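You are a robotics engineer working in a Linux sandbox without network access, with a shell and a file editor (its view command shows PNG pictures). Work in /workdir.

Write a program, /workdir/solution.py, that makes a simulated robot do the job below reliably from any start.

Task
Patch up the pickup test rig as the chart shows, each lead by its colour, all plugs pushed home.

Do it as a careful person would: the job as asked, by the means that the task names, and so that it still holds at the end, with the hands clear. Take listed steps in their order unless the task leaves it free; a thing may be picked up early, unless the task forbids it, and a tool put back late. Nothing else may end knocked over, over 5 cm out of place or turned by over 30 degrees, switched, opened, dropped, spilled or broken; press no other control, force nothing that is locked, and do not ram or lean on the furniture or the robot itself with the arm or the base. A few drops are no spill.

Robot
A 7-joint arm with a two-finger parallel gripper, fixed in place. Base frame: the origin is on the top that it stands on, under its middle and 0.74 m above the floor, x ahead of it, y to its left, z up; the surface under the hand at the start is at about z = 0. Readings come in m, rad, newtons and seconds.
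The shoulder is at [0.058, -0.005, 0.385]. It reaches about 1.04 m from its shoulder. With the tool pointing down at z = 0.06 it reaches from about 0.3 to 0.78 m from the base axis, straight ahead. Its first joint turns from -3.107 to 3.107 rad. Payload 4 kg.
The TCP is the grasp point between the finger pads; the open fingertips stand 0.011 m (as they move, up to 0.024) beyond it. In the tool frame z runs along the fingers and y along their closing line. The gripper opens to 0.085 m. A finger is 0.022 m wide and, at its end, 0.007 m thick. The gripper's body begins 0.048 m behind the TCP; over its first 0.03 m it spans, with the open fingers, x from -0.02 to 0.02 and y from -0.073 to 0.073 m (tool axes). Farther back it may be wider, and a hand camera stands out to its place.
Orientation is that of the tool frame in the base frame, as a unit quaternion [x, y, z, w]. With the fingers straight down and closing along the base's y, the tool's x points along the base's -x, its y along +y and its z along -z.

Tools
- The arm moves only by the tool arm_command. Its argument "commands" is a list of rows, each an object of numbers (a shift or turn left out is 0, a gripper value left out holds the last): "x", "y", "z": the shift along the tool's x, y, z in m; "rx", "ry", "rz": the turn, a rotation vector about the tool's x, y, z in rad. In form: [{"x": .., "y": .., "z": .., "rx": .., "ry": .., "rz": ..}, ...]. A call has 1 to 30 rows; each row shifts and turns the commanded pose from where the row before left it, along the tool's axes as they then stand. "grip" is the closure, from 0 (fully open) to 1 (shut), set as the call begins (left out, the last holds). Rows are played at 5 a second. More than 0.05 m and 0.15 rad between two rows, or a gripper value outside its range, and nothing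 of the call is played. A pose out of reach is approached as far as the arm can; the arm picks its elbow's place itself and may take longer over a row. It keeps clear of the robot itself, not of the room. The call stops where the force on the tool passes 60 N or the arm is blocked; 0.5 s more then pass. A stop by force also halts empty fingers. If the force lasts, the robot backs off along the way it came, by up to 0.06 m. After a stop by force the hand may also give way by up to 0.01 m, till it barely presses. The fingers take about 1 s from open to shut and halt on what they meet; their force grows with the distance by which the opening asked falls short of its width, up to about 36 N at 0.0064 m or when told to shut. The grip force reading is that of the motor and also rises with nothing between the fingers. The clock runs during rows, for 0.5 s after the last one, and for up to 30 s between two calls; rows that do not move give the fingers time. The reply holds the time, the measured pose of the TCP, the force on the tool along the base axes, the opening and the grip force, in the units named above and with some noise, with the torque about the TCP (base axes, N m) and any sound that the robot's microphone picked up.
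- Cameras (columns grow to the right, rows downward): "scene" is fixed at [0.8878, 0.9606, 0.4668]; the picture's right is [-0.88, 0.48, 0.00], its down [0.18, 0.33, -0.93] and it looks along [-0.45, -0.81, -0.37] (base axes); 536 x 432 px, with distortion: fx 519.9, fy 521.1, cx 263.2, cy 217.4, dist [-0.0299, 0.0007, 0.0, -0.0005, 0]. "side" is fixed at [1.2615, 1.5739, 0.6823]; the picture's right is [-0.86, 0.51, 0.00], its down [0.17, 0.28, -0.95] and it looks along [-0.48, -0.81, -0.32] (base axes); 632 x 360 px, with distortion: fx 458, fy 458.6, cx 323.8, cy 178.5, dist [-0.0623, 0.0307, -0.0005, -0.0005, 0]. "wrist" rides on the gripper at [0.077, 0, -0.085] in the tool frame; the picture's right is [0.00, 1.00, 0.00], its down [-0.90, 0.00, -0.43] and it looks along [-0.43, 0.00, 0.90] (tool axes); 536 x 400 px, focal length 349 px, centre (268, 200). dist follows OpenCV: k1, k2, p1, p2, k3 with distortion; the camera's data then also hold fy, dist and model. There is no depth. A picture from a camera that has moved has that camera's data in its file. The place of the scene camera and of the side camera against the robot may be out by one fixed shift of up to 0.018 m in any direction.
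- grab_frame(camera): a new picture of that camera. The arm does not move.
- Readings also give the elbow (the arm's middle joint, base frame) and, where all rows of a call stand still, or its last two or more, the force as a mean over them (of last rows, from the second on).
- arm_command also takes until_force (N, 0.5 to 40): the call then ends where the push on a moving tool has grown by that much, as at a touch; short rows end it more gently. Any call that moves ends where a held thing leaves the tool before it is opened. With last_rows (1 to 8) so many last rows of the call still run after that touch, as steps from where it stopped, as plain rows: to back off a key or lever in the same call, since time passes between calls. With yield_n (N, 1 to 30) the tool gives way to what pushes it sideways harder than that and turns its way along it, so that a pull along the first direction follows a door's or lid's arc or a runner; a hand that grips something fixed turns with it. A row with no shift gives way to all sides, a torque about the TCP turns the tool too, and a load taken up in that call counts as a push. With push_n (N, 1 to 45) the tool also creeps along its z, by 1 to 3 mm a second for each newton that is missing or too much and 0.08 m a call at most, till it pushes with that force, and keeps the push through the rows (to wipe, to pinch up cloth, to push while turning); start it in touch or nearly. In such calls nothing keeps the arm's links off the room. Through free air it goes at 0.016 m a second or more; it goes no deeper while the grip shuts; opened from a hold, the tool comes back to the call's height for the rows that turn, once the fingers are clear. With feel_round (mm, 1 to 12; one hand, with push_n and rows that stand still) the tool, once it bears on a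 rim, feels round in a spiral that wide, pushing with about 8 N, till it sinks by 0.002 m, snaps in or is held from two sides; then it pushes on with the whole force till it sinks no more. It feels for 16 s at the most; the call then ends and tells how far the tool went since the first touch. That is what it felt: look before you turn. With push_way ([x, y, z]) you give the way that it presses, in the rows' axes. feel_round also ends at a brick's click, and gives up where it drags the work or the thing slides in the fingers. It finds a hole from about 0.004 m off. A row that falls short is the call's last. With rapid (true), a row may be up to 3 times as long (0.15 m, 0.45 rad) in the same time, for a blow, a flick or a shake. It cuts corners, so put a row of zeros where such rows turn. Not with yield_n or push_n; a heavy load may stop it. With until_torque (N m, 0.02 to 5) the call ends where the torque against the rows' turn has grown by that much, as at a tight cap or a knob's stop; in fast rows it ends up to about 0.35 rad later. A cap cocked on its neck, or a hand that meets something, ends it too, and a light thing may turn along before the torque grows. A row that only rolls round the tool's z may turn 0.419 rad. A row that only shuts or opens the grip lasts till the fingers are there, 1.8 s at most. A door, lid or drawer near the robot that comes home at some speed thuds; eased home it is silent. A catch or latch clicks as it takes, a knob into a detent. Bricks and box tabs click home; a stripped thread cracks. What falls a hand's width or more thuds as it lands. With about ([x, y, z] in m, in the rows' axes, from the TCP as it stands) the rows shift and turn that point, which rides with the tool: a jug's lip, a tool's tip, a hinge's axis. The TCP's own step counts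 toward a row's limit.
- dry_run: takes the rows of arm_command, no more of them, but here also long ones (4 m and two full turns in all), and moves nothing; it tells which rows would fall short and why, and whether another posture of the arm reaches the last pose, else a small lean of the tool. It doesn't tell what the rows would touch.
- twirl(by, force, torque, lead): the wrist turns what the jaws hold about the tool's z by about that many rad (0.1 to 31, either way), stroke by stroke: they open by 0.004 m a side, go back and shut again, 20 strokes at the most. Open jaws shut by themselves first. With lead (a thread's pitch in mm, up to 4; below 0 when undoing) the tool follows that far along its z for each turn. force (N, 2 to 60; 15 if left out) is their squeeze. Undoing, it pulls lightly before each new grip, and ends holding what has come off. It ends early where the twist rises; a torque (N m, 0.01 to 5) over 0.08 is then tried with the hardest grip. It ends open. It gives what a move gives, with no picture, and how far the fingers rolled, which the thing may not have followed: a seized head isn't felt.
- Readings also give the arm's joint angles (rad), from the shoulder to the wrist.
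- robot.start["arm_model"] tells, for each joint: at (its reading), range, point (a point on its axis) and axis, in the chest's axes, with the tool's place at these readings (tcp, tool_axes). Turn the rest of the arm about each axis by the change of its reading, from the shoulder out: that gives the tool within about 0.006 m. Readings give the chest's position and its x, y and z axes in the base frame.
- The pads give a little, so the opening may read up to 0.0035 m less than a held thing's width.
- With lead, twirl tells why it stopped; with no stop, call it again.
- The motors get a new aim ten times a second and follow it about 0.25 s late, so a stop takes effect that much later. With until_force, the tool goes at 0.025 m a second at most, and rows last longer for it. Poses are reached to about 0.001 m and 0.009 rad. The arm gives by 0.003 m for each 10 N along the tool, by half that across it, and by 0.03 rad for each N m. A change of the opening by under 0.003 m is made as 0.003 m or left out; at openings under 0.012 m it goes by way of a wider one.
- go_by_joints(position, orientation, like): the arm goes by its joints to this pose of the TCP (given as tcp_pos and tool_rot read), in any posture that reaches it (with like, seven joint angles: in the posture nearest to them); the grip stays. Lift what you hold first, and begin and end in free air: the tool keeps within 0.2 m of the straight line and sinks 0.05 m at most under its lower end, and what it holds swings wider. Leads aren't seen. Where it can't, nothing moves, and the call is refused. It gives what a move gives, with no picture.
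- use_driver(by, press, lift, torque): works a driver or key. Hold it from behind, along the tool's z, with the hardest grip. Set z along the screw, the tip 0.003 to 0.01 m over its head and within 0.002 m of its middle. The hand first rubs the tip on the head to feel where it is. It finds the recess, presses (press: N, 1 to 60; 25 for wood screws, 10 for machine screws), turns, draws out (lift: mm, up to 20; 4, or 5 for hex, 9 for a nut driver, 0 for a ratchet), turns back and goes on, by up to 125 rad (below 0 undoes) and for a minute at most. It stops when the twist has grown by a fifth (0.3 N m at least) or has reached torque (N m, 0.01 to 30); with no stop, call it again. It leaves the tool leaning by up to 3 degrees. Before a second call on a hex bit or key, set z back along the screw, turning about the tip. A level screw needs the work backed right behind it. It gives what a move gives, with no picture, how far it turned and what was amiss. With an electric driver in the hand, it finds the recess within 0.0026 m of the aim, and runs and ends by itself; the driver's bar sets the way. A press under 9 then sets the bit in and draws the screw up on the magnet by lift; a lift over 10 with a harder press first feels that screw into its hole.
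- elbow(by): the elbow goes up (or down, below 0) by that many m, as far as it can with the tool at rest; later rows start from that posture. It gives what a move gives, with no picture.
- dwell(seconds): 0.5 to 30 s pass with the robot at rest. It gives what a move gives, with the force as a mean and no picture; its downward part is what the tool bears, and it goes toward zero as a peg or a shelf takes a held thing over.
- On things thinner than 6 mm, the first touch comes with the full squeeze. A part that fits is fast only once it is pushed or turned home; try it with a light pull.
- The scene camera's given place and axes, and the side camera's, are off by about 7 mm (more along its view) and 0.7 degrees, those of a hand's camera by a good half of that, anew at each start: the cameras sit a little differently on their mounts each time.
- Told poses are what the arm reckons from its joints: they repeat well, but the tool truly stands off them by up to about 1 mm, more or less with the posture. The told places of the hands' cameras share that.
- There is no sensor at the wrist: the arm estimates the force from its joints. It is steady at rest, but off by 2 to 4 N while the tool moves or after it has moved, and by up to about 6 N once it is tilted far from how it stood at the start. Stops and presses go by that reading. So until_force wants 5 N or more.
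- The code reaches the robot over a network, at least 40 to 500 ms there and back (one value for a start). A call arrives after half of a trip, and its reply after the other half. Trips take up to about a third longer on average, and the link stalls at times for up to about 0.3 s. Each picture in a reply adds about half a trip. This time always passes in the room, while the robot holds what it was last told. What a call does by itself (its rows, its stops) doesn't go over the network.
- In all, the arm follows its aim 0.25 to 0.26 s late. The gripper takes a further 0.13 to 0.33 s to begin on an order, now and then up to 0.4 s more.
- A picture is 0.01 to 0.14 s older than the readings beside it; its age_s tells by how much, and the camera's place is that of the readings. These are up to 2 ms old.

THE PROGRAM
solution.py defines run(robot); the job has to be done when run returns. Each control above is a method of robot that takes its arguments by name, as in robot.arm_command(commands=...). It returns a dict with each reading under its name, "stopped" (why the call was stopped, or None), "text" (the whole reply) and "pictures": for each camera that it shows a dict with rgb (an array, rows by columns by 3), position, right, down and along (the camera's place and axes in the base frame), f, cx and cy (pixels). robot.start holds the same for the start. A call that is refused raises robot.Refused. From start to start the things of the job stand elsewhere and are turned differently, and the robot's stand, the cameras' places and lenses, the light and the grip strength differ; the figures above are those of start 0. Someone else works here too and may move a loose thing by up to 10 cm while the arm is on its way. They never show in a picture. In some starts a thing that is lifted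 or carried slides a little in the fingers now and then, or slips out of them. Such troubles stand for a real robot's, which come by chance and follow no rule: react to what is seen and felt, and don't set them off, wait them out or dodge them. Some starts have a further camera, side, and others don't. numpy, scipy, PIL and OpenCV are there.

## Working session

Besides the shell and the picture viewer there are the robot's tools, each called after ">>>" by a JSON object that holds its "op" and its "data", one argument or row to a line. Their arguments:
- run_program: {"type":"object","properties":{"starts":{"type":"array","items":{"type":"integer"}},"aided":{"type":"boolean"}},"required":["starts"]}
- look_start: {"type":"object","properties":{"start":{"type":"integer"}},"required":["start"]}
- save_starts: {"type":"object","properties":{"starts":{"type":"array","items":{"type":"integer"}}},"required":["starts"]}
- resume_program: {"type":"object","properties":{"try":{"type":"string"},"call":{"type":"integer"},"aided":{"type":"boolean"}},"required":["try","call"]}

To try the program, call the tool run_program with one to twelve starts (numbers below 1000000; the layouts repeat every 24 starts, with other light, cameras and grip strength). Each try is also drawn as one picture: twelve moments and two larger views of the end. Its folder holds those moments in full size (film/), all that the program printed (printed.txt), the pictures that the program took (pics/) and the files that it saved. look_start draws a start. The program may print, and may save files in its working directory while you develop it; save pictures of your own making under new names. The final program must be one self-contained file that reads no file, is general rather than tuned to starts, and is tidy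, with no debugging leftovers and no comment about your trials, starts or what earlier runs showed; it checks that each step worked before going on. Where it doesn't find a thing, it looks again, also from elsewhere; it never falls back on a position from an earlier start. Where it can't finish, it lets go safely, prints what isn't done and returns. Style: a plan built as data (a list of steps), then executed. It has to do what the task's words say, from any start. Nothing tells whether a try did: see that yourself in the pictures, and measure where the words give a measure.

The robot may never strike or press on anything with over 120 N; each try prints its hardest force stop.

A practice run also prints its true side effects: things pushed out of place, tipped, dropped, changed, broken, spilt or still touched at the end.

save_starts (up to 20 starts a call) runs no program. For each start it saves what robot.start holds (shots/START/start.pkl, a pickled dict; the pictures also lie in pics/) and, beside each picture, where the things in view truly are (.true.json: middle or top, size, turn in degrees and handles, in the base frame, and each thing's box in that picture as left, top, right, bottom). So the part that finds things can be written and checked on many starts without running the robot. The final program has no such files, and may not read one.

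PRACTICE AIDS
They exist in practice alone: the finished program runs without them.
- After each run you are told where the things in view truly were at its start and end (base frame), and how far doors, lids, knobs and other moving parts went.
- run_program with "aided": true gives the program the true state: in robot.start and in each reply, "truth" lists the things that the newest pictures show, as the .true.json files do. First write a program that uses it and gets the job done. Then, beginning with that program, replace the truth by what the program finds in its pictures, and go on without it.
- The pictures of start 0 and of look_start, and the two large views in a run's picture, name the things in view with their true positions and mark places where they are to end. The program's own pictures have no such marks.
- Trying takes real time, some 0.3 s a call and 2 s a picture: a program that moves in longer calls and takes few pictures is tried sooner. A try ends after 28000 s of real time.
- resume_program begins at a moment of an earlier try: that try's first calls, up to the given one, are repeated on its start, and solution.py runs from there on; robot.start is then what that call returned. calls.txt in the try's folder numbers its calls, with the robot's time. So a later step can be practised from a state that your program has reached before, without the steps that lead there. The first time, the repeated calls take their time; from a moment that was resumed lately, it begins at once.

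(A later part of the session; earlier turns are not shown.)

View /workdir/tmp/m.png

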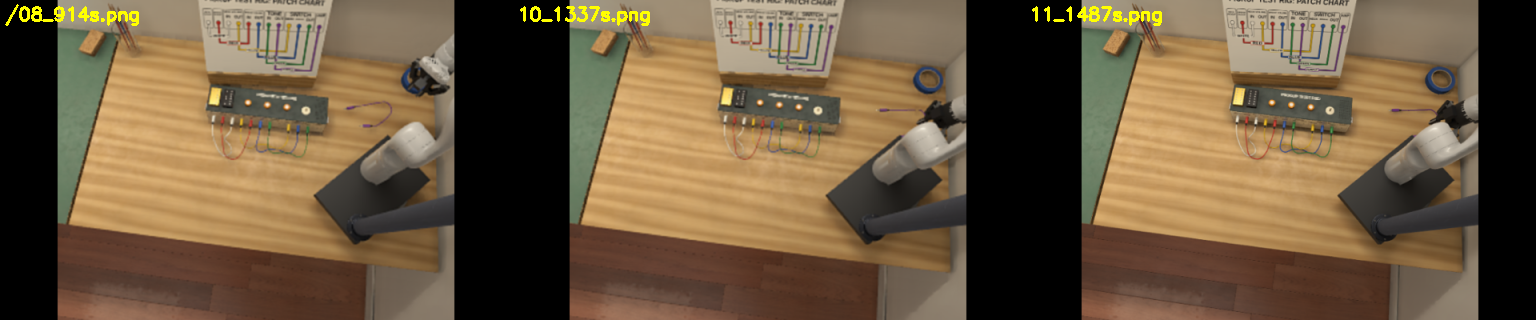

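```bash
cd /workdir && wc -l src/*.py && cat src/p1.py
```

```text
    74 src/dev.py
   270 src/p1.py
   584 src/p2.py
   504 src/p3.py
   659 src/p4.py
    15 src/x1.py
    17 src/x2.py
    22 src/x3.py
     7 src/x4.py
    11 src/x5.py
    13 src/xr.py
  2176 total
"""Patch up the pickup test rig as its chart shows.

The hand camera finds the rig, its sockets, the chart and the leads. A lead is lifted by one
plug, its free end is laid on a clear part of the table, and both plugs are then pushed home.

Rig axes: a runs along the face from the first socket to the last, d out of the face, z up.
Plug axes: x runs from the cord to the pin and begins at the pin's tip, z is up.
A hand pose is (x, y, z, yaw, lean x, lean y); the camera looks the way of the yaw.
"""
import contextlib
import itertools

import cv2
import numpy as np
from scipy import ndimage
from scipy.optimize import least_squares
from scipy.spatial.transform import Rotation

# The robot.
SHOULDER = np.array([0.06, 0.0, 0.385])
POLE, POLE_ROOM = np.array([-0.055, 0.155]), 0.135
WRIST_BACK = 0.3095
WRIST_RANGE = (0.258, 0.715)
TWIST_RANGE = (-2 * np.pi - 0.3, 0.3)
FINGER_TIP = 0.024
FULL_OPENING = 0.0865
CAMERA_AT = np.array([0.0769, 0.0, -0.0852])
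CAMERA_AXES = np.array([[0, 1, 0], [-0.9027, 0, -0.4303], [-0.4303, 0, 0.9027]]).T
DOWN = np.diag([-1.0, 1.0, -1.0])
UP = np.array([0.0, 0.0, 1.0])

# The rig and its leads.
RIG_HALF, RIG_DEPTH, RIG_HEIGHT = 0.22, 0.107, 0.086
SOCKET_Z = 0.042
SOCKET_A = (np.arange(12) - 5.5) * 0.036
PIN, BODY_END, PLUG_END, BODY_RADIUS = 0.014, 0.041, 0.05, 0.0055
CORD, CORD_RADIUS = 0.29, 0.002

# The handling.
OPENINGS, RELEASE = (0.026, 0.018), 0.02
HOVER, STAND_OFF, TRAVEL, OVERHEAD = 0.06, 0.006, 0.11, 0.41
REGRASP, HOPELESS, HOME = 1.4, 4.5, 0.0025
ROUNDS, TRIES, ATTEMPTS = 3, 4, 20
HANG, STRETCHED, TOUCH_DOWN, LAID = 0.4, 0.335, 0.33, 0.28

# Heights at which the hand sets out across the table and arrives, the best pair first.
OVER_CORDS = ((0.19, 0.19), (0.26, 0.26), (0.34, 0.34), (0.44, 0.44))
NEARBY = ((TRAVEL, TRAVEL),) + OVER_CORDS
DIRECT = ((0.0, 0.0),) + OVER_CORDS
LEASHED = ((0.1, 0.18), (0.09, 0.14), (0.09, 0.09))
OVER_ALL = ((HANG + 0.09, HANG + 0.09),)


class Trouble(Exception):
    """A step did not work out."""


# A fit that has too little to go on raises ValueError; that, too, ends only its step.
SETBACKS = (Trouble, ValueError)


# ---------------------------------------------------------------- geometry

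def grid(*axes):
    return np.stack(np.meshgrid(*axes, indexing="ij"), -1).reshape(-1, len(axes))


def wrap(angle):
    return (angle + np.pi) % (2 * np.pi) - np.pi


def unit(vector):
    return vector / np.linalg.norm(vector, axis=-1, keepdims=True)


def heading(yaw):
    return np.array([np.cos(yaw), np.sin(yaw), 0.0])


def bearing(vector):
    return np.arctan2(vector[..., 1], vector[..., 0])


def turn(x=0.0, y=0.0, z=0.0):
    return Rotation.from_rotvec([x, y, z]).as_matrix()


def axes_of(poses):
    """Tool axes (as columns) of one pose or of many."""
    poses = np.asarray(poses, float)
    zero = np.zeros(poses.shape[:-1])
    lean = Rotation.from_rotvec(np.stack([poses[..., 4], poses[..., 5], zero], -1))
    yaw = Rotation.from_rotvec(np.stack([zero, zero, poses[..., 3]], -1))
    return (lean * yaw).as_matrix() @ DOWN


def hand_axes(yaw, tilt=0.0, roll=0.0):
    """Tool axes over a level plug: tilted towards its pin, and rolled about it."""
    return turn(z=yaw) @ turn(x=roll) @ turn(y=-tilt) @ DOWN


def pose_of(position, axes, near=0.0):
    """The pose with these tool axes; of its yaws the one next to near."""
    swing = np.cross(-UP, axes[:, 2])
    size = np.linalg.norm(swing)
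    lean = swing * np.arctan2(size, -axes[2, 2]) / max(size, 1e-12)
    yaw = bearing(-(turn(*-lean) @ axes[:, 0]))
    return np.r_[position, near + wrap(yaw - near), lean[:2]]


def shifted(pose, by):
    return pose + np.concatenate([by, np.zeros_like(by)], -1)


def drawn_back(pose, distance):
    """The pose moved back along the fingers."""
    return shifted(pose, -distance * axes_of(pose)[:, 2])


def wrist_of(poses):
    """The wrist's middle as seen from the shoulder."""
    poses = np.asarray(poses)
    return poses[..., :3] - WRIST_BACK * axes_of(poses)[..., 2] - SHOULDER


def reach_margin(poses):
    wrist = wrist_of(poses)
    far = np.linalg.norm(wrist, axis=-1)
    aside = np.hypot(wrist[..., 0], wrist[..., 1])
    return np.minimum(np.minimum(far - WRIST_RANGE[0], WRIST_RANGE[1] - far), aside - 0.13)


def twist_of(poses):
    """The yaw against the way the arm points, which the last joint has to supply."""
    return np.asarray(poses)[..., 3] - bearing(wrist_of(poses))


def windings(pose):
    """The pose with each of the full turns that the last joint allows."""
    turned = [pose + [0, 0, 0, 2 * np.pi * n, 0, 0] for n in range(-3, 4)]
    return [p for p in turned if TWIST_RANGE[0] <= twist_of(p) <= TWIST_RANGE[1]]


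def within_reach(poses):
    """The poses, leaned towards or away from the shoulder as far as their reach needs it."""
    poses = np.array(poses, float)
    for _ in range(12):
        short = np.clip(-reach_margin(poses), 0, 0.03)
        if not np.any(short > 2e-4):
            break
        wrist = wrist_of(poses)
        way = bearing(wrist) + np.pi * (np.linalg.norm(wrist, axis=-1) > 0.6)
        poses[..., 4] -= np.sin(way) * short / WRIST_BACK
        poses[..., 5] += np.cos(way) * short / WRIST_BACK
    return poses


def within_twist(poses):
    """The poses, turned as little as the last joint's range needs it."""
    poses = np.array(poses, float)
    poses[..., 3] += np.clip(twist_of(poses), *TWIST_RANGE) - twist_of(poses)
    return poses


def outline(*sections):
    """Points on a solid that is given by its sections (z, x from, x to, y from, y to)."""
    points = []
    for first, second in zip(sections, sections[1:]):
        count = 2 + int(abs(first[0] - second[0]) / (0.008 if second[0] > -0.09 else 0.03))
        for z, x0, x1, y0, y1 in np.linspace(first, second, count):
            points.append(grid([x0, (x0 + x1) / 2, x1], [y0, (y0 + y1) / 2, y1], [z]))
    return np.vstack(points)


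def finger_points(opening):
    """Points on the finger at the tool's +y and on its links."""
    h = opening / 2
    tip = FINGER_TIP - 0.013 * max(0.0, (opening - 0.02) / 0.065) ** 2
    return outline((tip, -0.011, 0.011, h, h + 0.007),
                   (tip - 0.024, -0.011, 0.011, h, h + 0.013),
                   (tip - 0.038, -0.0135, 0.0135, h, h + 0.019),
                   (tip - 0.054, -0.014, 0.014, h, h + 0.033),
                   (-0.048, -0.02, 0.02, 0.0, max(0.056, h + 0.033)),
                   (-0.066, -0.02, 0.02, 0.0, max(0.068, h + 0.031)),
                   (-0.08, -0.02, 0.02, 0.0, max(0.066, h + 0.031)))


HAND_BODY = np.vstack([
    outline((-0.078, -0.03, 0.03, -0.04, 0.04), (-0.15, -0.038, 0.038, -0.038, 0.038),
            (-0.31, -0.04, 0.04, -0.04, 0.04)),
    outline((-0.074, 0.054, 0.1, -0.022, 0.022), (-0.12, 0.06, 0.11, -0.022, 0.022)),
    outline((-0.15, 0.04, 0.078, -0.046, 0.046), (-0.19, 0.04, 0.078, -0.046, 0.046))])


def hand_points(opening):
    finger = finger_points(opening)
    return np.vstack([finger, finger * [1, -1, 1], HAND_BODY])


def box_distance(points, low, high):
    out = np.maximum(np.asarray(low) - points, points - np.asarray(high))
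    return np.linalg.norm(np.maximum(out, 0), axis=-1) + np.minimum(out.max(-1), 0)


def stand_distance(points):
    """Distance from the robot's own plate, column and pole."""
    plate = box_distance(points, [-0.09, -0.145, -1], [0.122, 0.212, 0.108])
    column = np.hypot(points[..., 0] - SHOULDER[0], points[..., 1]) - 0.06
    column = np.maximum(column, points[..., 2] - 0.45)
    pole = np.linalg.norm(points[..., :2] - POLE, axis=-1) - 0.05
    return np.minimum(plate, np.minimum(column, pole))


def rig_axes(yaw):
    """Rows: the rig's a, d and z. The yaw is the way that a plug is pushed in."""
    c, s, zero = np.cos(yaw), np.sin(yaw), np.zeros_like(yaw)
    rows = ([s, -c, zero], [-c, -s, zero], [zero, zero, zero + 1])
    return np.stack([np.stack(row, -1) for row in rows], -2)


class Rig:
    """Where the rig stands, which sockets are filled, and what the hand must keep clear of."""

    def __init__(self, x, y, yaw):
        self.filled = {}
        self.place(x, y, yaw)

    def place(self, x, y, yaw):
        self.origin, self.yaw, self.axes = np.array([x, y, 0.0]), yaw, rig_axes(yaw)

    def world(self, points):
        return np.asarray(points, float) @ self.axes + self.origin

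    def local(self, points):
        return (np.asarray(points, float) - self.origin) @ self.axes.T

    def socket(self, index, out=0.0):
        return self.world([SOCKET_A[index], out, SOCKET_Z])

    def solid_distance(self, points):
        """Distance from the rig's case and from what stands on it."""
        local = self.local(points)
        case = box_distance(local, [-RIG_HALF, -RIG_DEPTH, -1], [RIG_HALF, 0, RIG_HEIGHT])
        pickups = box_distance(local, [-0.216, -0.092, 0], [0.09, -0.014, 0.104])
        switch = box_distance(local, [0.12, -0.075, 0], [0.165, -0.03, 0.13])
        return np.minimum(case, np.minimum(pickups, switch))

    def distance(self, points, but=None):
        """Distance from all that stands above the table, but the plug in one socket."""
        local = self.local(points)
        near = np.minimum(self.solid_distance(points), stand_distance(points) - 0.004)
        ledge = box_distance(local, [-0.27, -1, -1], [0.27, -0.125, 0.1])
        sheet = local @ [0, 0.92, 0.39] + 0.08
        sheet = np.maximum(sheet, np.maximum(np.abs(local[..., 0]) - 0.29, local[..., 2] - 0.37))
        back = box_distance(local, [-1, -1, -1], [1, -0.17, 0.3])
        walls = np.minimum(0.68 - local[..., 0], local[..., 1] + 0.3)
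        near = np.min([near, ledge, sheet, back, walls], 0)
        for index in self.filled:
            if index != but:
                off = local - [SOCKET_A[index], 0, SOCKET_Z]
                off[..., 1] = np.maximum(off[..., 1] - (PLUG_END - PIN), 0)
                near = np.minimum(near, np.linalg.norm(off, axis=-1) - BODY_RADIUS)
        return near

    def clearance(self, poses, opening, but=None):
        """The hand's least distance from anything, for each pose; the tips may near the table."""
        poses, points = np.atleast_2d(poses), hand_points(opening)
        world = points @ axes_of(poses).transpose(0, 2, 1) + poses[:, None, :3]
        table = world[..., 2] + np.where(points[:, 2] > 0, 0.02, -0.004)
        return np.minimum(self.distance(world, but), table).min(1)
```

```bash
cd /workdir && cat src/p3.py
```

```text
# ---------------------------------------------------------------- motion

def course(poses, step, blend):
    """Poses a step apart along straight legs; so many rows blend at the ends and corners."""
    poses = np.asarray(poses, float)
    legs = np.diff(poses, axis=0)
    angles = np.hypot(legs[:, 3], np.linalg.norm(legs[:, 4:], axis=1))
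    rows = np.maximum(np.linalg.norm(legs[:, :3], axis=1) / step, angles / 0.135)
    times = np.r_[0, np.cumsum(rows + 1e-6)]
    ticks = np.linspace(0, times[-1], int(np.ceil(times[-1])) + 1)[1:]
    dense = np.stack([np.interp(ticks, times, column) for column in poses.T], 1)
    padded = np.vstack([[poses[0]] * (blend - 1) + list(dense) + [poses[-1]] * (blend - 1)])
    return np.lib.stride_tricks.sliding_window_view(padded, blend, axis=0).mean(-1)


def rows_along(start, poses, most=(0.049, 0.148)):
    """Command rows from the start through the poses, none longer than most (m, rad)."""
    rows, here = [], start
    for pose in poses:
        angle = Rotation.from_matrix(axes_of(here).T @ axes_of(pose)).magnitude()
        parts = 1 + int(max(np.linalg.norm(pose[:3] - here[:3]) / most[0], angle / most[1]))
        for there in np.linspace(here, pose, parts + 1)[1:]:
            axes = axes_of(here)
            twist = Rotation.from_matrix(axes.T @ axes_of(there)).as_rotvec()
            values = map(float, [*axes.T @ (there[:3] - here[:3]), *twist])
            rows.append(dict(zip(("x", "y", "z", "rx", "ry", "rz"), values)))
            here = there
    return rows


def wound_pose(position, axes, angles):
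    """The pose with as many full turns in its yaw as the wrist's joints have made."""
    twist = angles[6] + angles[4] * np.cos(angles[5]) - np.pi
    return pose_of(position, axes, bearing(wrist_of(pose_of(position, axes))) + twist)


class Joints:
    """The arm's joints, from the model that the robot gives of itself."""

    def __init__(self, start):
        model, chest = start["arm_model"], np.array(start["chest axes"], float)
        self.at, self.range = np.array(model["at"]), np.array(model["range"]).T
        self.points = model["point"] @ chest + start["chest position"]
        self.axes = unit(model["axis"] @ chest)
        self.tcp = model["tcp"] @ chest + start["chest position"]
        self.tool = (model["tool_axes"] @ chest).T
        self.solved = {}

    def forward(self, angles):
        """For rows of joint angles: the TCP's positions, the tool's axes, and how far the
        forearm stays from the robot's pole."""
        turns = Rotation.from_rotvec(((angles - self.at)[..., None] * self.axes).reshape(-1, 3))
        turns = turns.as_matrix().reshape(-1, 7, 3, 3)
        links = np.diff(np.vstack([self.points, self.tcp]), axis=0)
        points, turned = [np.tile(self.points[0], (len(angles), 1))], np.eye(3)
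        for k in range(7):
            turned = turned @ turns[:, k]
            points.append(points[-1] + turned @ links[k])
        forearm = np.linspace(points[3], points[5], 9)[..., :2]
        return points[7], turned @ self.tool, np.linalg.norm(forearm - POLE, axis=-1).min(0)

    def solve(self, pose):
        """Angles for the pose with the elbow up and the wrist clear of its stops, or None."""
        def misfit(angles):
            positions, axes, room = self.forward(angles)
            twist = Rotation.from_matrix(axes @ axes_of(pose).T).as_rotvec()
            return np.c_[300 * (positions - pose[:3]), 100 * twist, 0.5 * angles[:, [2, 4]],
                         2 * np.maximum(np.abs(angles[:, 6]) - 2.5, 0),
                         40 * np.maximum(POLE_ROOM + 0.045 - room, 0)]

        def slopes(angles):
            errors = misfit(angles + np.vstack([np.zeros(7), 1e-6 * np.eye(7)]))
            return (errors[1:] - errors[0]).T / 1e-6

        if tuple(pose) not in self.solved:
            low, high = self.range + [[0.01], [-0.01]]
            first = [bearing(wrist_of(pose)), 0.6, 0, 1.7, 0, 0.8, twist_of(pose) + np.pi]
            fit = least_squares(lambda angles: misfit(angles[None])[0],
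                                np.clip(first, low + 0.2, high - 0.2), slopes, (low, high),
                                max_nfev=60)
            self.solved[tuple(pose)] = fit.x if np.abs(fit.fun[:6]).max() < 0.5 else None
        return self.solved[tuple(pose)]

    def path(self, angles, stops):
        """Rows of joint angles that lead from these through the stops, or None."""
        path = [angles]
        for stop in stops:
            goal = self.solve(stop)
            if goal is None:
                return None
            if np.abs(goal - path[-1]).max() > 0.01:
                parts = 1 + int(abs(goal[0] - path[-1][0]) / 1.1)
                path += list(np.linspace(path[-1], goal, parts + 1)[1:])

    def poses(self, path):
        """The hand's poses on the way along a path, and the forearm's room at each."""
        angles = np.vstack([path[0]] + [np.linspace(a, b, 4 + int(np.abs(b - a).max() / 0.12))
                                        for a, b in zip(path, path[1:])])
        positions, axes, room = self.forward(angles)
        return np.array([wound_pose(*frame) for frame in zip(positions, axes, angles)]), room


class Arm:
    """Moves the hand, and keeps track of the pose that it was last told."""

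    def __init__(self, robot):
        self.robot, self.reply, self.heard = robot, robot.start, ""
        self.joints, self.opening = Joints(robot.start), FULL_OPENING
        self.aim = self.pose()

    def angles(self):
        return np.array(self.reply["joint angles"])

    def pose(self):
        axes = Rotation.from_quat(self.reply["tool_rot"]).as_matrix()
        return wound_pose(self.reply["tcp_pos"], axes, self.angles())

    def width(self):
        return self.reply["gripper_width"]

    def arrive(self, reply, aim):
        """Take in the reply to a move. Returns True if the force asked for ended the move."""
        self.reply, stopped = reply, reply["stopped"]
        self.heard += str(reply.get("heard") or "")
        self.aim = self.pose() if stopped else aim
        if stopped and "as much as was asked" not in stopped:
            raise Trouble("the arm was stopped: " + stopped)
        return bool(stopped)

    def send(self, rows, aim, **options):
        grip = float(np.clip(1 - self.opening / FULL_OPENING, 0, 1))
        try:
            reply = self.robot.arm_command(commands=rows, grip=grip, **options)
        except self.robot.Refused as refusal:
            raise Trouble(f"the move was refused: {refusal}") from None
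        return self.arrive(reply, aim)

    def grip(self, opening):
        if opening != self.opening:
            self.opening = opening
            self.send([{"x": 0.0}], self.aim)

    def go_to(self, angles):
        """Take these joint angles; tells whether the robot was willing to."""
        (position,), (axes,), _ = self.joints.forward(angles[None])
        try:
            reply = self.robot.go_by_joints(
                position=position.tolist(), like=angles.tolist(),
                orientation=Rotation.from_matrix(axes).as_quat().tolist())
        except self.robot.Refused:
            return False
        self.arrive(reply, wound_pose(position, axes, angles))
        self.check_place()
        return True

    def go(self, path):
        """Follow a path of joint angles through free air, if there is one; tells whether the
        arm did. Where something holds the arm up, it backs off the way it came."""
        if path is None:
            return False
        for before, angles in zip(path, path[1:]):
            try:
                if not self.go_to(angles):
                    return False
            except Trouble:
                self.go_to(before)
                raise
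        return True

    def check_place(self):
        if np.linalg.norm((self.pose() - self.aim)[:3]) > 0.012:
            raise Trouble("the hand did not get to where it was sent")

    def follow(self, stops, step=0.012):
        """Go through a few poses nearby, on straight lines."""
        poses = within_reach(course([self.aim, *stops], step, 2))
        for first in range(0, len(poses), 15):
            part = poses[first:first + 15]
            self.send(rows_along(self.aim, part), part[-1])
        self.check_place()

    def settle(self, pose):
        """Go to the pose, and once more if the joints' friction leaves much over."""
        self.follow([pose])
        error = (pose - self.pose())[:3]
        if np.linalg.norm(error) > 0.0013:
            self.follow([shifted(pose, 0.6 * error)])

    def press(self, by, force, step=0.0015):
        """Creep by this much until the force is met; tells whether it was."""
        end = shifted(self.aim, by)
        rows = rows_along(self.aim, course([self.aim, end], max(step, np.linalg.norm(by) / 29), 1))
        return self.send(rows, end, until_force=force)

    def relax(self):
        """Stop pushing, and stay put."""
        self.send(rows_along(self.aim, [self.pose()]), self.pose())


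def routes(start, end, levels):
    """Lists of stops from start to end: up to a level, across to a second one, and down.
    levels holds such pairs of heights, the best first."""
    low, offered = min(start[2], end[2]), set()
    for pair, longest in itertools.product(levels, (np.inf, 0.2, 0.08)):
        lifts = np.maximum(pair, low) - [start[2], end[2]]
        rise, drop = (shifted(pose, UP * lift * (lift > 0.015))
                      for pose, lift in zip((start, end), lifts))
        stops = []
        for here, there in zip((start, rise, drop), (rise, drop, end)):
            if np.any(here != there):
                parts = 1 + int(np.linalg.norm((there - here)[:3]) / longest)
                stops += list(np.linspace(here, there, parts + 1)[1:])
        key = np.round(stops, 4).tobytes()
        if key not in offered:
            offered.add(key)
            yield [*within_twist(within_reach([start] + stops))[1:-1], end]


# ---------------------------------------------------------------- planning

def viewing(cameras, axes, points):
    """The hand poses with these tool axes that put the camera at these places, and for each
    which of the points are in its picture, clear of the fingers."""
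    poses = shifted(pose_of(np.zeros(3), axes), cameras - axes @ CAMERA_AT)
    right, down, along = ((points - cameras[:, None]) @ (axes @ CAMERA_AXES)).transpose(2, 0, 1)
    return poses, (np.abs(right) < 0.68 * along) & (down > -0.48 * along) & (down < 0.1 * along)


def table_views(rig, points, height, start):
    """Hand poses with the camera at this height, first those that show most of the points."""
    cameras = rig.world(grid(np.arange(-0.55, 0.56, 0.1), np.arange(-0.04, 0.5, 0.08), [height]))
    points = points[::1 + len(points) // 300]
    cameras = cameras[np.linalg.norm(cameras[:, None] - points, axis=-1).min(1) < 1.1 * height]
    shares = np.array([0.03, 0.06, 0.08, 0.1, 0.16, 0.22])[:, None, None, None] / height
    open_sight = rig.distance(points + shares * (cameras[:, None] - points)).min(0) > 0
    open_sight &= np.linalg.norm(cameras[:, None] - points, axis=-1) < 1.35 * height
    poses, scores = [], []
    for yaw, tilt in grid(np.arange(16) * np.pi / 8 + rig.yaw, [-0.3, 0.0, 0.25]):
        tried, framed = viewing(cameras, hand_axes(yaw, tilt), points)
        poses.append(tried)
        scores.append((open_sight & framed).mean(1))
    return best_views(rig, np.vstack(poses), np.concatenate(scores), start)


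def chart_views(rig, middle, half, start):
    """Hand poses that show this stretch of the chart's row of dots, the closest first."""
    band = chart_points(rig, [middle - half, middle + half], [0.17, 0.25]).reshape(-1, 3)
    cameras = rig.world(grid(middle + np.arange(-0.12, 0.13, 0.04), np.arange(0, 0.33, 0.03),
                             np.arange(0.3, 0.7, 0.03)))
    sights = cameras - band.mean(0)
    sizes = 0.1 * (sights @ ([0, 0.91, 0.42] @ rig.axes)) / np.linalg.norm(sights, axis=1) ** 3
    poses, scores = [], []
    for swing, tilt in grid([-0.2, 0.0, 0.2], np.arange(0.2, 1.1, 0.1)):
        tried, framed = viewing(cameras, hand_axes(rig.yaw + swing, tilt), band)
        poses.append(tried)
        scores.append(framed.all(1) * sizes * (1 - abs(swing) / 2)
                      * (rig.local(tried[:, :3])[:, 1] > -0.1))
    return best_views(rig, np.vstack(poses), np.concatenate(scores), start)


def best_views(rig, poses, scores, start):
    """The best of the scored poses that are in reach and clear, with the way there counted in."""
    options = []
    for k in np.flatnonzero((reach_margin(poses) > 0.005) & (scores > 0)):
        for pose in windings(poses[k]):
            effort = 0.03 * abs(pose[3] - start[3]) + 0.1 * np.linalg.norm((pose - start)[:3])
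            options.append((scores[k] * (1 - effort), pose))
    poses = [pose for _, pose in sorted(options, key=lambda option: -option[0])[:60]]
    return [pose for pose in poses if rig.clearance(pose, FULL_OPENING)[0] > 0.02]


class Grasp:
    """A way to hold a lying plug, with the fingertips down on the table. The pads' middle is
    back from the pin's tip; a flipped hand has its camera on the side of the pin.
    direct tells whether the plug can go into a socket from this hold."""

    def __init__(self, plug, tilt, roll, back, opening, flipped=False):
        self.plug, self.opening = plug, opening
        self.direct = plug.radius == BODY_RADIUS and not flipped
        axes = hand_axes(bearing(plug.way) + np.pi * flipped, tilt, roll)
        held = plug.tip - back * plug.way
        corners = grid([-0.011, 0.011], np.array([-1, 1]) * (opening / 2 + 0.007), [FINGER_TIP])
        depth = (held[2] + (corners @ axes[2]).min()) / axes[2, 2]
        self.pose = pose_of(held - depth * axes[:, 2], axes)
        self.note_hold(self.pose)
        body = self.tip - np.outer(np.arange(PIN, BODY_END, 0.001), self.way)
        self.hold = (np.clip(FINGER_TIP - body[:, 2], 0, 0.005) / 0.11
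                     * ramp(-np.abs(body[:, 0]), -0.0115, -0.0105)).sum()
        self.cost = (1.5 * (1 - self.hold) + 0.5 * abs(roll) + 0.3 * abs(tilt)
                     + 0.3 * (opening < 0.02))

    def note_hold(self, pose):
        """Keep the plug's tip and way in the axes of the tool, whose fingers centre it."""
        axes = axes_of(pose) * [1, 0, 1]
        self.tip, self.way = (self.plug.tip - pose[:3]) @ axes, unit(self.plug.way @ axes)

    def correct(self, picture):
        """Take in how the held plug has slid and pitched, by the least change that explains
        where the ends of its body appear."""
        position, axes = picture.tool()
        tip, way = position + axes @ self.tip, axes @ self.way
        shifts, sharpness = body_ends(picture, self.plug.colour, tip, way)
        if sharpness[1] < 0.1:
            raise Trouble("the plug is not seen between the fingers")
        up, pivot = np.cross(self.way, [0, 1, 0]), self.tip[0] / self.way[0]
        ends = np.array([PIN, BODY_END])
        sight = self.tip - np.outer(ends, self.way) + 0.0045 * up - CAMERA_AT
        slants = -(sight @ self.way) / (sight @ up)
        spread = np.array([0.002, 0.001, 0.06])
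        effects = np.c_[np.ones(2), slants, slants * (pivot - ends)] * spread
        noise = np.where(sharpness < 0.1, 0.02, 0.00025)
        weights = np.linalg.solve(effects @ effects.T + np.diag(noise ** 2), shifts)
        slide, rise, pitch = spread * (weights @ effects)
        self.tip = self.tip + slide * self.way + (rise + pitch * pivot) * up
        self.tip[1] += side_offset(picture, tip, way) @ axes[:, 1]
        self.way = unit(self.way + pitch * up)


def insertions(rig, grasp, socket):
    """(cost, pose) with the held plug level and its tip at the socket's mouth, the best first."""
    way, tilt = heading(rig.yaw), np.arctan2(grasp.way[2], -grasp.way[0])
    rolls = np.array([0, -0.1, 0.1, -0.2, 0.2, -0.3, 0.3, -0.42, 0.42])
    axes = [hand_axes(rig.yaw, tilt, roll) for roll in rolls]
    poses = np.array([pose_of(rig.socket(socket) - a @ grasp.tip, a) for a in axes])
    home = shifted(poses, PIN * way)
    reach = np.minimum(reach_margin(home), reach_margin(shifted(poses, -STAND_OFF * way)))
    clear = rig.clearance(home, RELEASE, but=socket)
    costs = np.abs(rolls) + 0.6 * ramp(-reach, -0.015, 0) + 0.8 * ramp(-clear, -0.007, -0.002)
    return [(costs[k], poses[k]) for k in np.argsort(costs) if reach[k] > 0 and clear[k] > 0.001]


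def clutter(table, grasp):
    """What lies where the fingers come down, as a cost."""
    axes, plug = axes_of(grasp.pose), grasp.plug
    aside = np.linspace(0.0095, grasp.opening / 2 + 0.008, 6)
    prints = grid(np.linspace(-0.012, 0.012, 9), np.r_[aside, -aside], [FINGER_TIP])
    prints = prints @ axes.T + grasp.pose[:3]
    cost = 4 * np.mean(table.at(prints) > table.OTHER)
    for other in table.plugs:
        if other is not plug and np.linalg.norm(other.middle - plug.middle) < 0.07:
            spine = other.tip - np.outer(np.linspace(0.004, PLUG_END, 12), other.way)
            gap = np.linalg.norm((prints[:, None] - spine)[..., :2], axis=-1).min()
            cost += 1.5 * ramp(-gap, -BODY_RADIUS - 0.002, -BODY_RADIUS + 0.002)
    return cost


def best_grasp(table, plug, sockets):
    """The best grasp for bringing the plug into one of the sockets, or None. It may be one
    that only serves to lay the plug somewhere else first."""
    rig, grasps, best = table.rig, [], None
    tilts = (0.0, 0.09, 0.17, 0.26, 0.35, 0.44, 0.52, 0.62,
             -0.09, -0.17, -0.26, -0.35, -0.44, -0.52)
    backs = (0.028, 0.031, 0.034, 0.037, 0.041)
    for tilt, back, flipped in itertools.product(tilts, backs, (0, 1)):
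        tried = [Grasp(plug, tilt, roll, back, opening, flipped)
                 for roll in (0.0, -0.08, 0.08, -0.16, 0.16) for opening in OPENINGS]
        for grasp, margin in zip(tried, reach_margin([grasp.pose for grasp in tried])):
            if margin > 0 and grasp.hold > 0.15:
                grasp.cost += 0.5 * ramp(-margin, -0.015, 0) + REGRASP * (not grasp.direct)
                grasps.append(grasp)
    for grasp in sorted(grasps, key=lambda grasp: grasp.cost):
        if best and grasp.cost >= best.cost:
            break
        clear = rig.clearance([grasp.pose, hover_of(grasp.pose)], grasp.opening).min()
        if clear < 0.004:
            continue
        grasp.cost += clutter(table, grasp) + 0.5 * ramp(-clear, -0.012, -0.004)
        if grasp.direct and not (best and grasp.cost >= best.cost):
            costs = [cost for socket in sockets for cost, _ in insertions(rig, grasp, socket)]
            cost = min(costs, default=np.inf) + 1.5 * ramp(-grasp.hold, -0.6, -0.2)
            grasp.cost += min(cost, REGRASP)
            grasp.direct = cost < REGRASP
        if not best or grasp.cost < best.cost:
            best = grasp
    return best


def awkwardness(rig, spots):
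    """How hard it is for the hand to come down at these spots of the table, from 0 to 2."""
    upright = np.c_[spots * [1, 1, 0] + FINGER_TIP * UP, 0 * spots]
    return (ramp(-rig.distance(spots + 0.06 * UP), -0.11, -0.04)
            + ramp(-reach_margin(upright), -0.06, 0))


def drags(table, colour):
    """(pose, step) with which the shut fingertips drag a lead into the open, the best first."""
    rig, room, options = table.rig, table.room(), []
    parts = table.of_colour(colour) + table.cord_pieces(colour)[::2]
    points = np.array([part.middle for part in parts]).reshape(-1, 3) * [1, 1, 0]
    from_plug = np.array([np.linalg.norm(table.to_plug(colour, point)) for point in points])
    for yaw, lean, spin in grid(np.arange(12) * np.pi / 6, [0, 0.2, 0.4, 0.6],
                                np.arange(4) * np.pi / 2):
        axes, way = hand_axes(yaw, -lean) @ turn(z=spin), heading(yaw)
        edge = 0.007 if abs(np.sin(spin)) > 0.5 else 0.011
        tip = hand_axes(yaw, -lean) @ [-edge, 0, FINGER_TIP]
        poses, step = shifted(pose_of(-tip, axes), points - 0.012 * way), 0.11 * way
        costs = (awkwardness(rig, points + step) + lean + 4 * np.abs(from_plug - 0.03)
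                 + ramp(-table.at(points - 0.018 * way, room), -0.012, -0.004)
                 + ramp(-table.at(points + step, room), -0.05, 0))
        usable = np.minimum(reach_margin(poses), reach_margin(shifted(poses, step))) > 0.005
        options += [(cost, pose, step) for cost, pose in zip(costs[usable], poses[usable])]
    options.sort(key=lambda option: option[0])
    clear = ((wound, step) for _, pose, step in options
             if rig.clearance([hover_of(pose), pose, shifted(pose, step)], 0.0).min() > 0.008
             for wound in windings(pose))
    return list(itertools.islice(clear, 12))


def hover_of(pose):
    return within_reach(drawn_back(pose, HOVER))


def approach_of(rig, insertion):
    return within_reach(shifted(drawn_back(insertion, 0.05), -0.025 * heading(rig.yaw)))


def swing_cost(rig, sockets, grasp_pose, insertion):
    """For the second plug's way from the table to its socket: 0 if the lead ends as a plain
    bow, more if it gets a loop. The poses count their full turns."""
    first, second = sockets
    chord = bearing(grasp_pose[:3] - rig.socket(first, PLUG_END))
    swing = insertion[3] - grasp_pose[3]
    bend = wrap(chord - rig.yaw - np.pi) + wrap(grasp_pose[3] - chord) + swing
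    return abs(bend - np.pi * np.sign(second - first)) / (2 * np.pi) + 0.05 * abs(swing)


def landings(table, sockets):
    """(cost, socket, way): where the free plug can be laid when the held one goes into that
    socket. The way leads from the socket to the free plug."""
    rig, room, found = table.rig, table.room(), []
    waiting = [code for colour, code in table.CODES.items() if colour not in rig.filled.values()]
    for pair, angle in itertools.product((sockets, sockets[::-1]), np.arange(-1.5, 1.51, 0.1)):
        yaw = rig.yaw + np.pi + angle
        track = rig.socket(pair[0], PLUG_END) * [1, 1, 0] + np.outer(
            np.linspace(0, TOUCH_DOWN, 80), heading(yaw))
        spot = track[0] + LAID * heading(yaw)
        poses = [np.r_[spot[:2], 0.025, yaw + off, 0, 0] for off in (-0.7, 0.0, 0.7)]
        ends = windings(np.r_[rig.socket(pair[1], 0.03), rig.yaw, 0, 0])
        swings = [min(swing_cost(rig, pair, start, end) for start in windings(pose) for end in ends)
                  for pose in poses]
        solid = rig.distance(track[-20:] + 0.08 * UP).min()
        cost = (3 * ramp(-reach_margin(poses[1]), -0.04, 0.04) + 3 * ramp(-solid, -0.13, -0.03)
                + 2 * ramp(-table.at(track[-20:], room).min(), -0.07, 0)
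                + 0.4 * np.isin(table.at(track), waiting).any() + 0.2 * angle ** 2
                + np.mean(swings))
        if solid > 0.03:
            found.append((cost, pair[0], heading(yaw)))
    return sorted(found, key=lambda landing: landing[0])


def laying_legs(grasp, landing, end):
    """From above the landing spot down to the end, in an arc that keeps the lead stretched."""
    ahead, span = 0.04 * heading(bearing(axes_of(end) @ grasp.way)), (end[:3] - landing) * [1, 1, 0]
    legs = [np.r_[landing + ahead + HANG * UP, end[3], 0, 0]]
    last = np.arctan2(end[2], np.linalg.norm(span))
    for share in (0.0, 0.25, 0.5, 0.75):
        angle = np.pi / 2 + share * (last - np.pi / 2)
        radius = STRETCHED + share * (np.hypot(end[2], np.linalg.norm(span)) - STRETCHED)
        place = landing + radius * (np.cos(angle) * unit(span) + np.sin(angle) * UP)
        legs.append(np.r_[place + (1 - share) * ahead, end[3], share * end[4:]])
    return list(within_twist(within_reach(legs))) + [end]


def resting_poses(table, grasp, start, anchor):
    """Poses that lay the held plug where it is easy to take again, the best first.
    The anchor is where the cord leaves the lead's other plug, if that sits in its socket;
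    without one, the whole lead is to lie stretched out."""
    def drawbacks(points):
        return ramp(-table.at(points, room), -0.06, -0.015) + awkwardness(table.rig, points)

    room, spots, poses, costs = table.room(), table.spots(), [], []
    base = 3 * drawbacks(spots) + np.linalg.norm((spots - start[:3])[:, :2], axis=1)
    for swing in np.arange(-3, 3.1, 0.5):
        axes = turn(z=start[3] + swing - grasp.pose[3]) @ axes_of(grasp.pose)
        way = heading(bearing(axes @ grasp.way))
        tried = shifted(pose_of(UP * grasp.pose[2], axes, start[3] + swing), spots)
        cost = (base + 0.1 * abs(swing)
                + 3 * drawbacks(spots + 0.06 * way) * (grasp.plug.radius < BODY_RADIUS))
        usable = (reach_margin(tried) > 0.005) & (np.abs(twist_of(tried) + np.pi) < np.pi)
        if anchor is None:
            cost += drawbacks(spots - LAID * way) + drawbacks(spots - TOUCH_DOWN * way)
            usable &= table.rig.distance(spots - TOUCH_DOWN * way + 0.08 * UP) > 0.03
        else:
            cost += 1 - unit(spots - anchor) @ way
            usable &= np.linalg.norm(spots - anchor, axis=1) < CORD - 0.04
        poses += list(tried[usable])
        costs += list(cost[usable])
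    return [poses[k] for k in np.argsort(costs)[:120:6]]


def order_of_leads(table, wiring):
    """The colours in the order in which the leads are least in one another's way."""
    def hindrance(first, later):
        a, d, _ = table.rig.local(table.points[table.cells == table.CODES[later]]).T
        aside = a - SOCKET_A[wiring[first]].mean()
        near = np.exp(-(aside / 0.18) ** 2 - (d / 0.3) ** 2) * (d > 0)
        return near.sum() / (1 + len(near)) + 0.6 * table.lies_over(later, first)

    costs = {pair: hindrance(*pair) for pair in itertools.permutations(wiring, 2)}
    return min(itertools.permutations(wiring),
               key=lambda order: sum(costs[pair] for pair in itertools.combinations(order, 2)))
```

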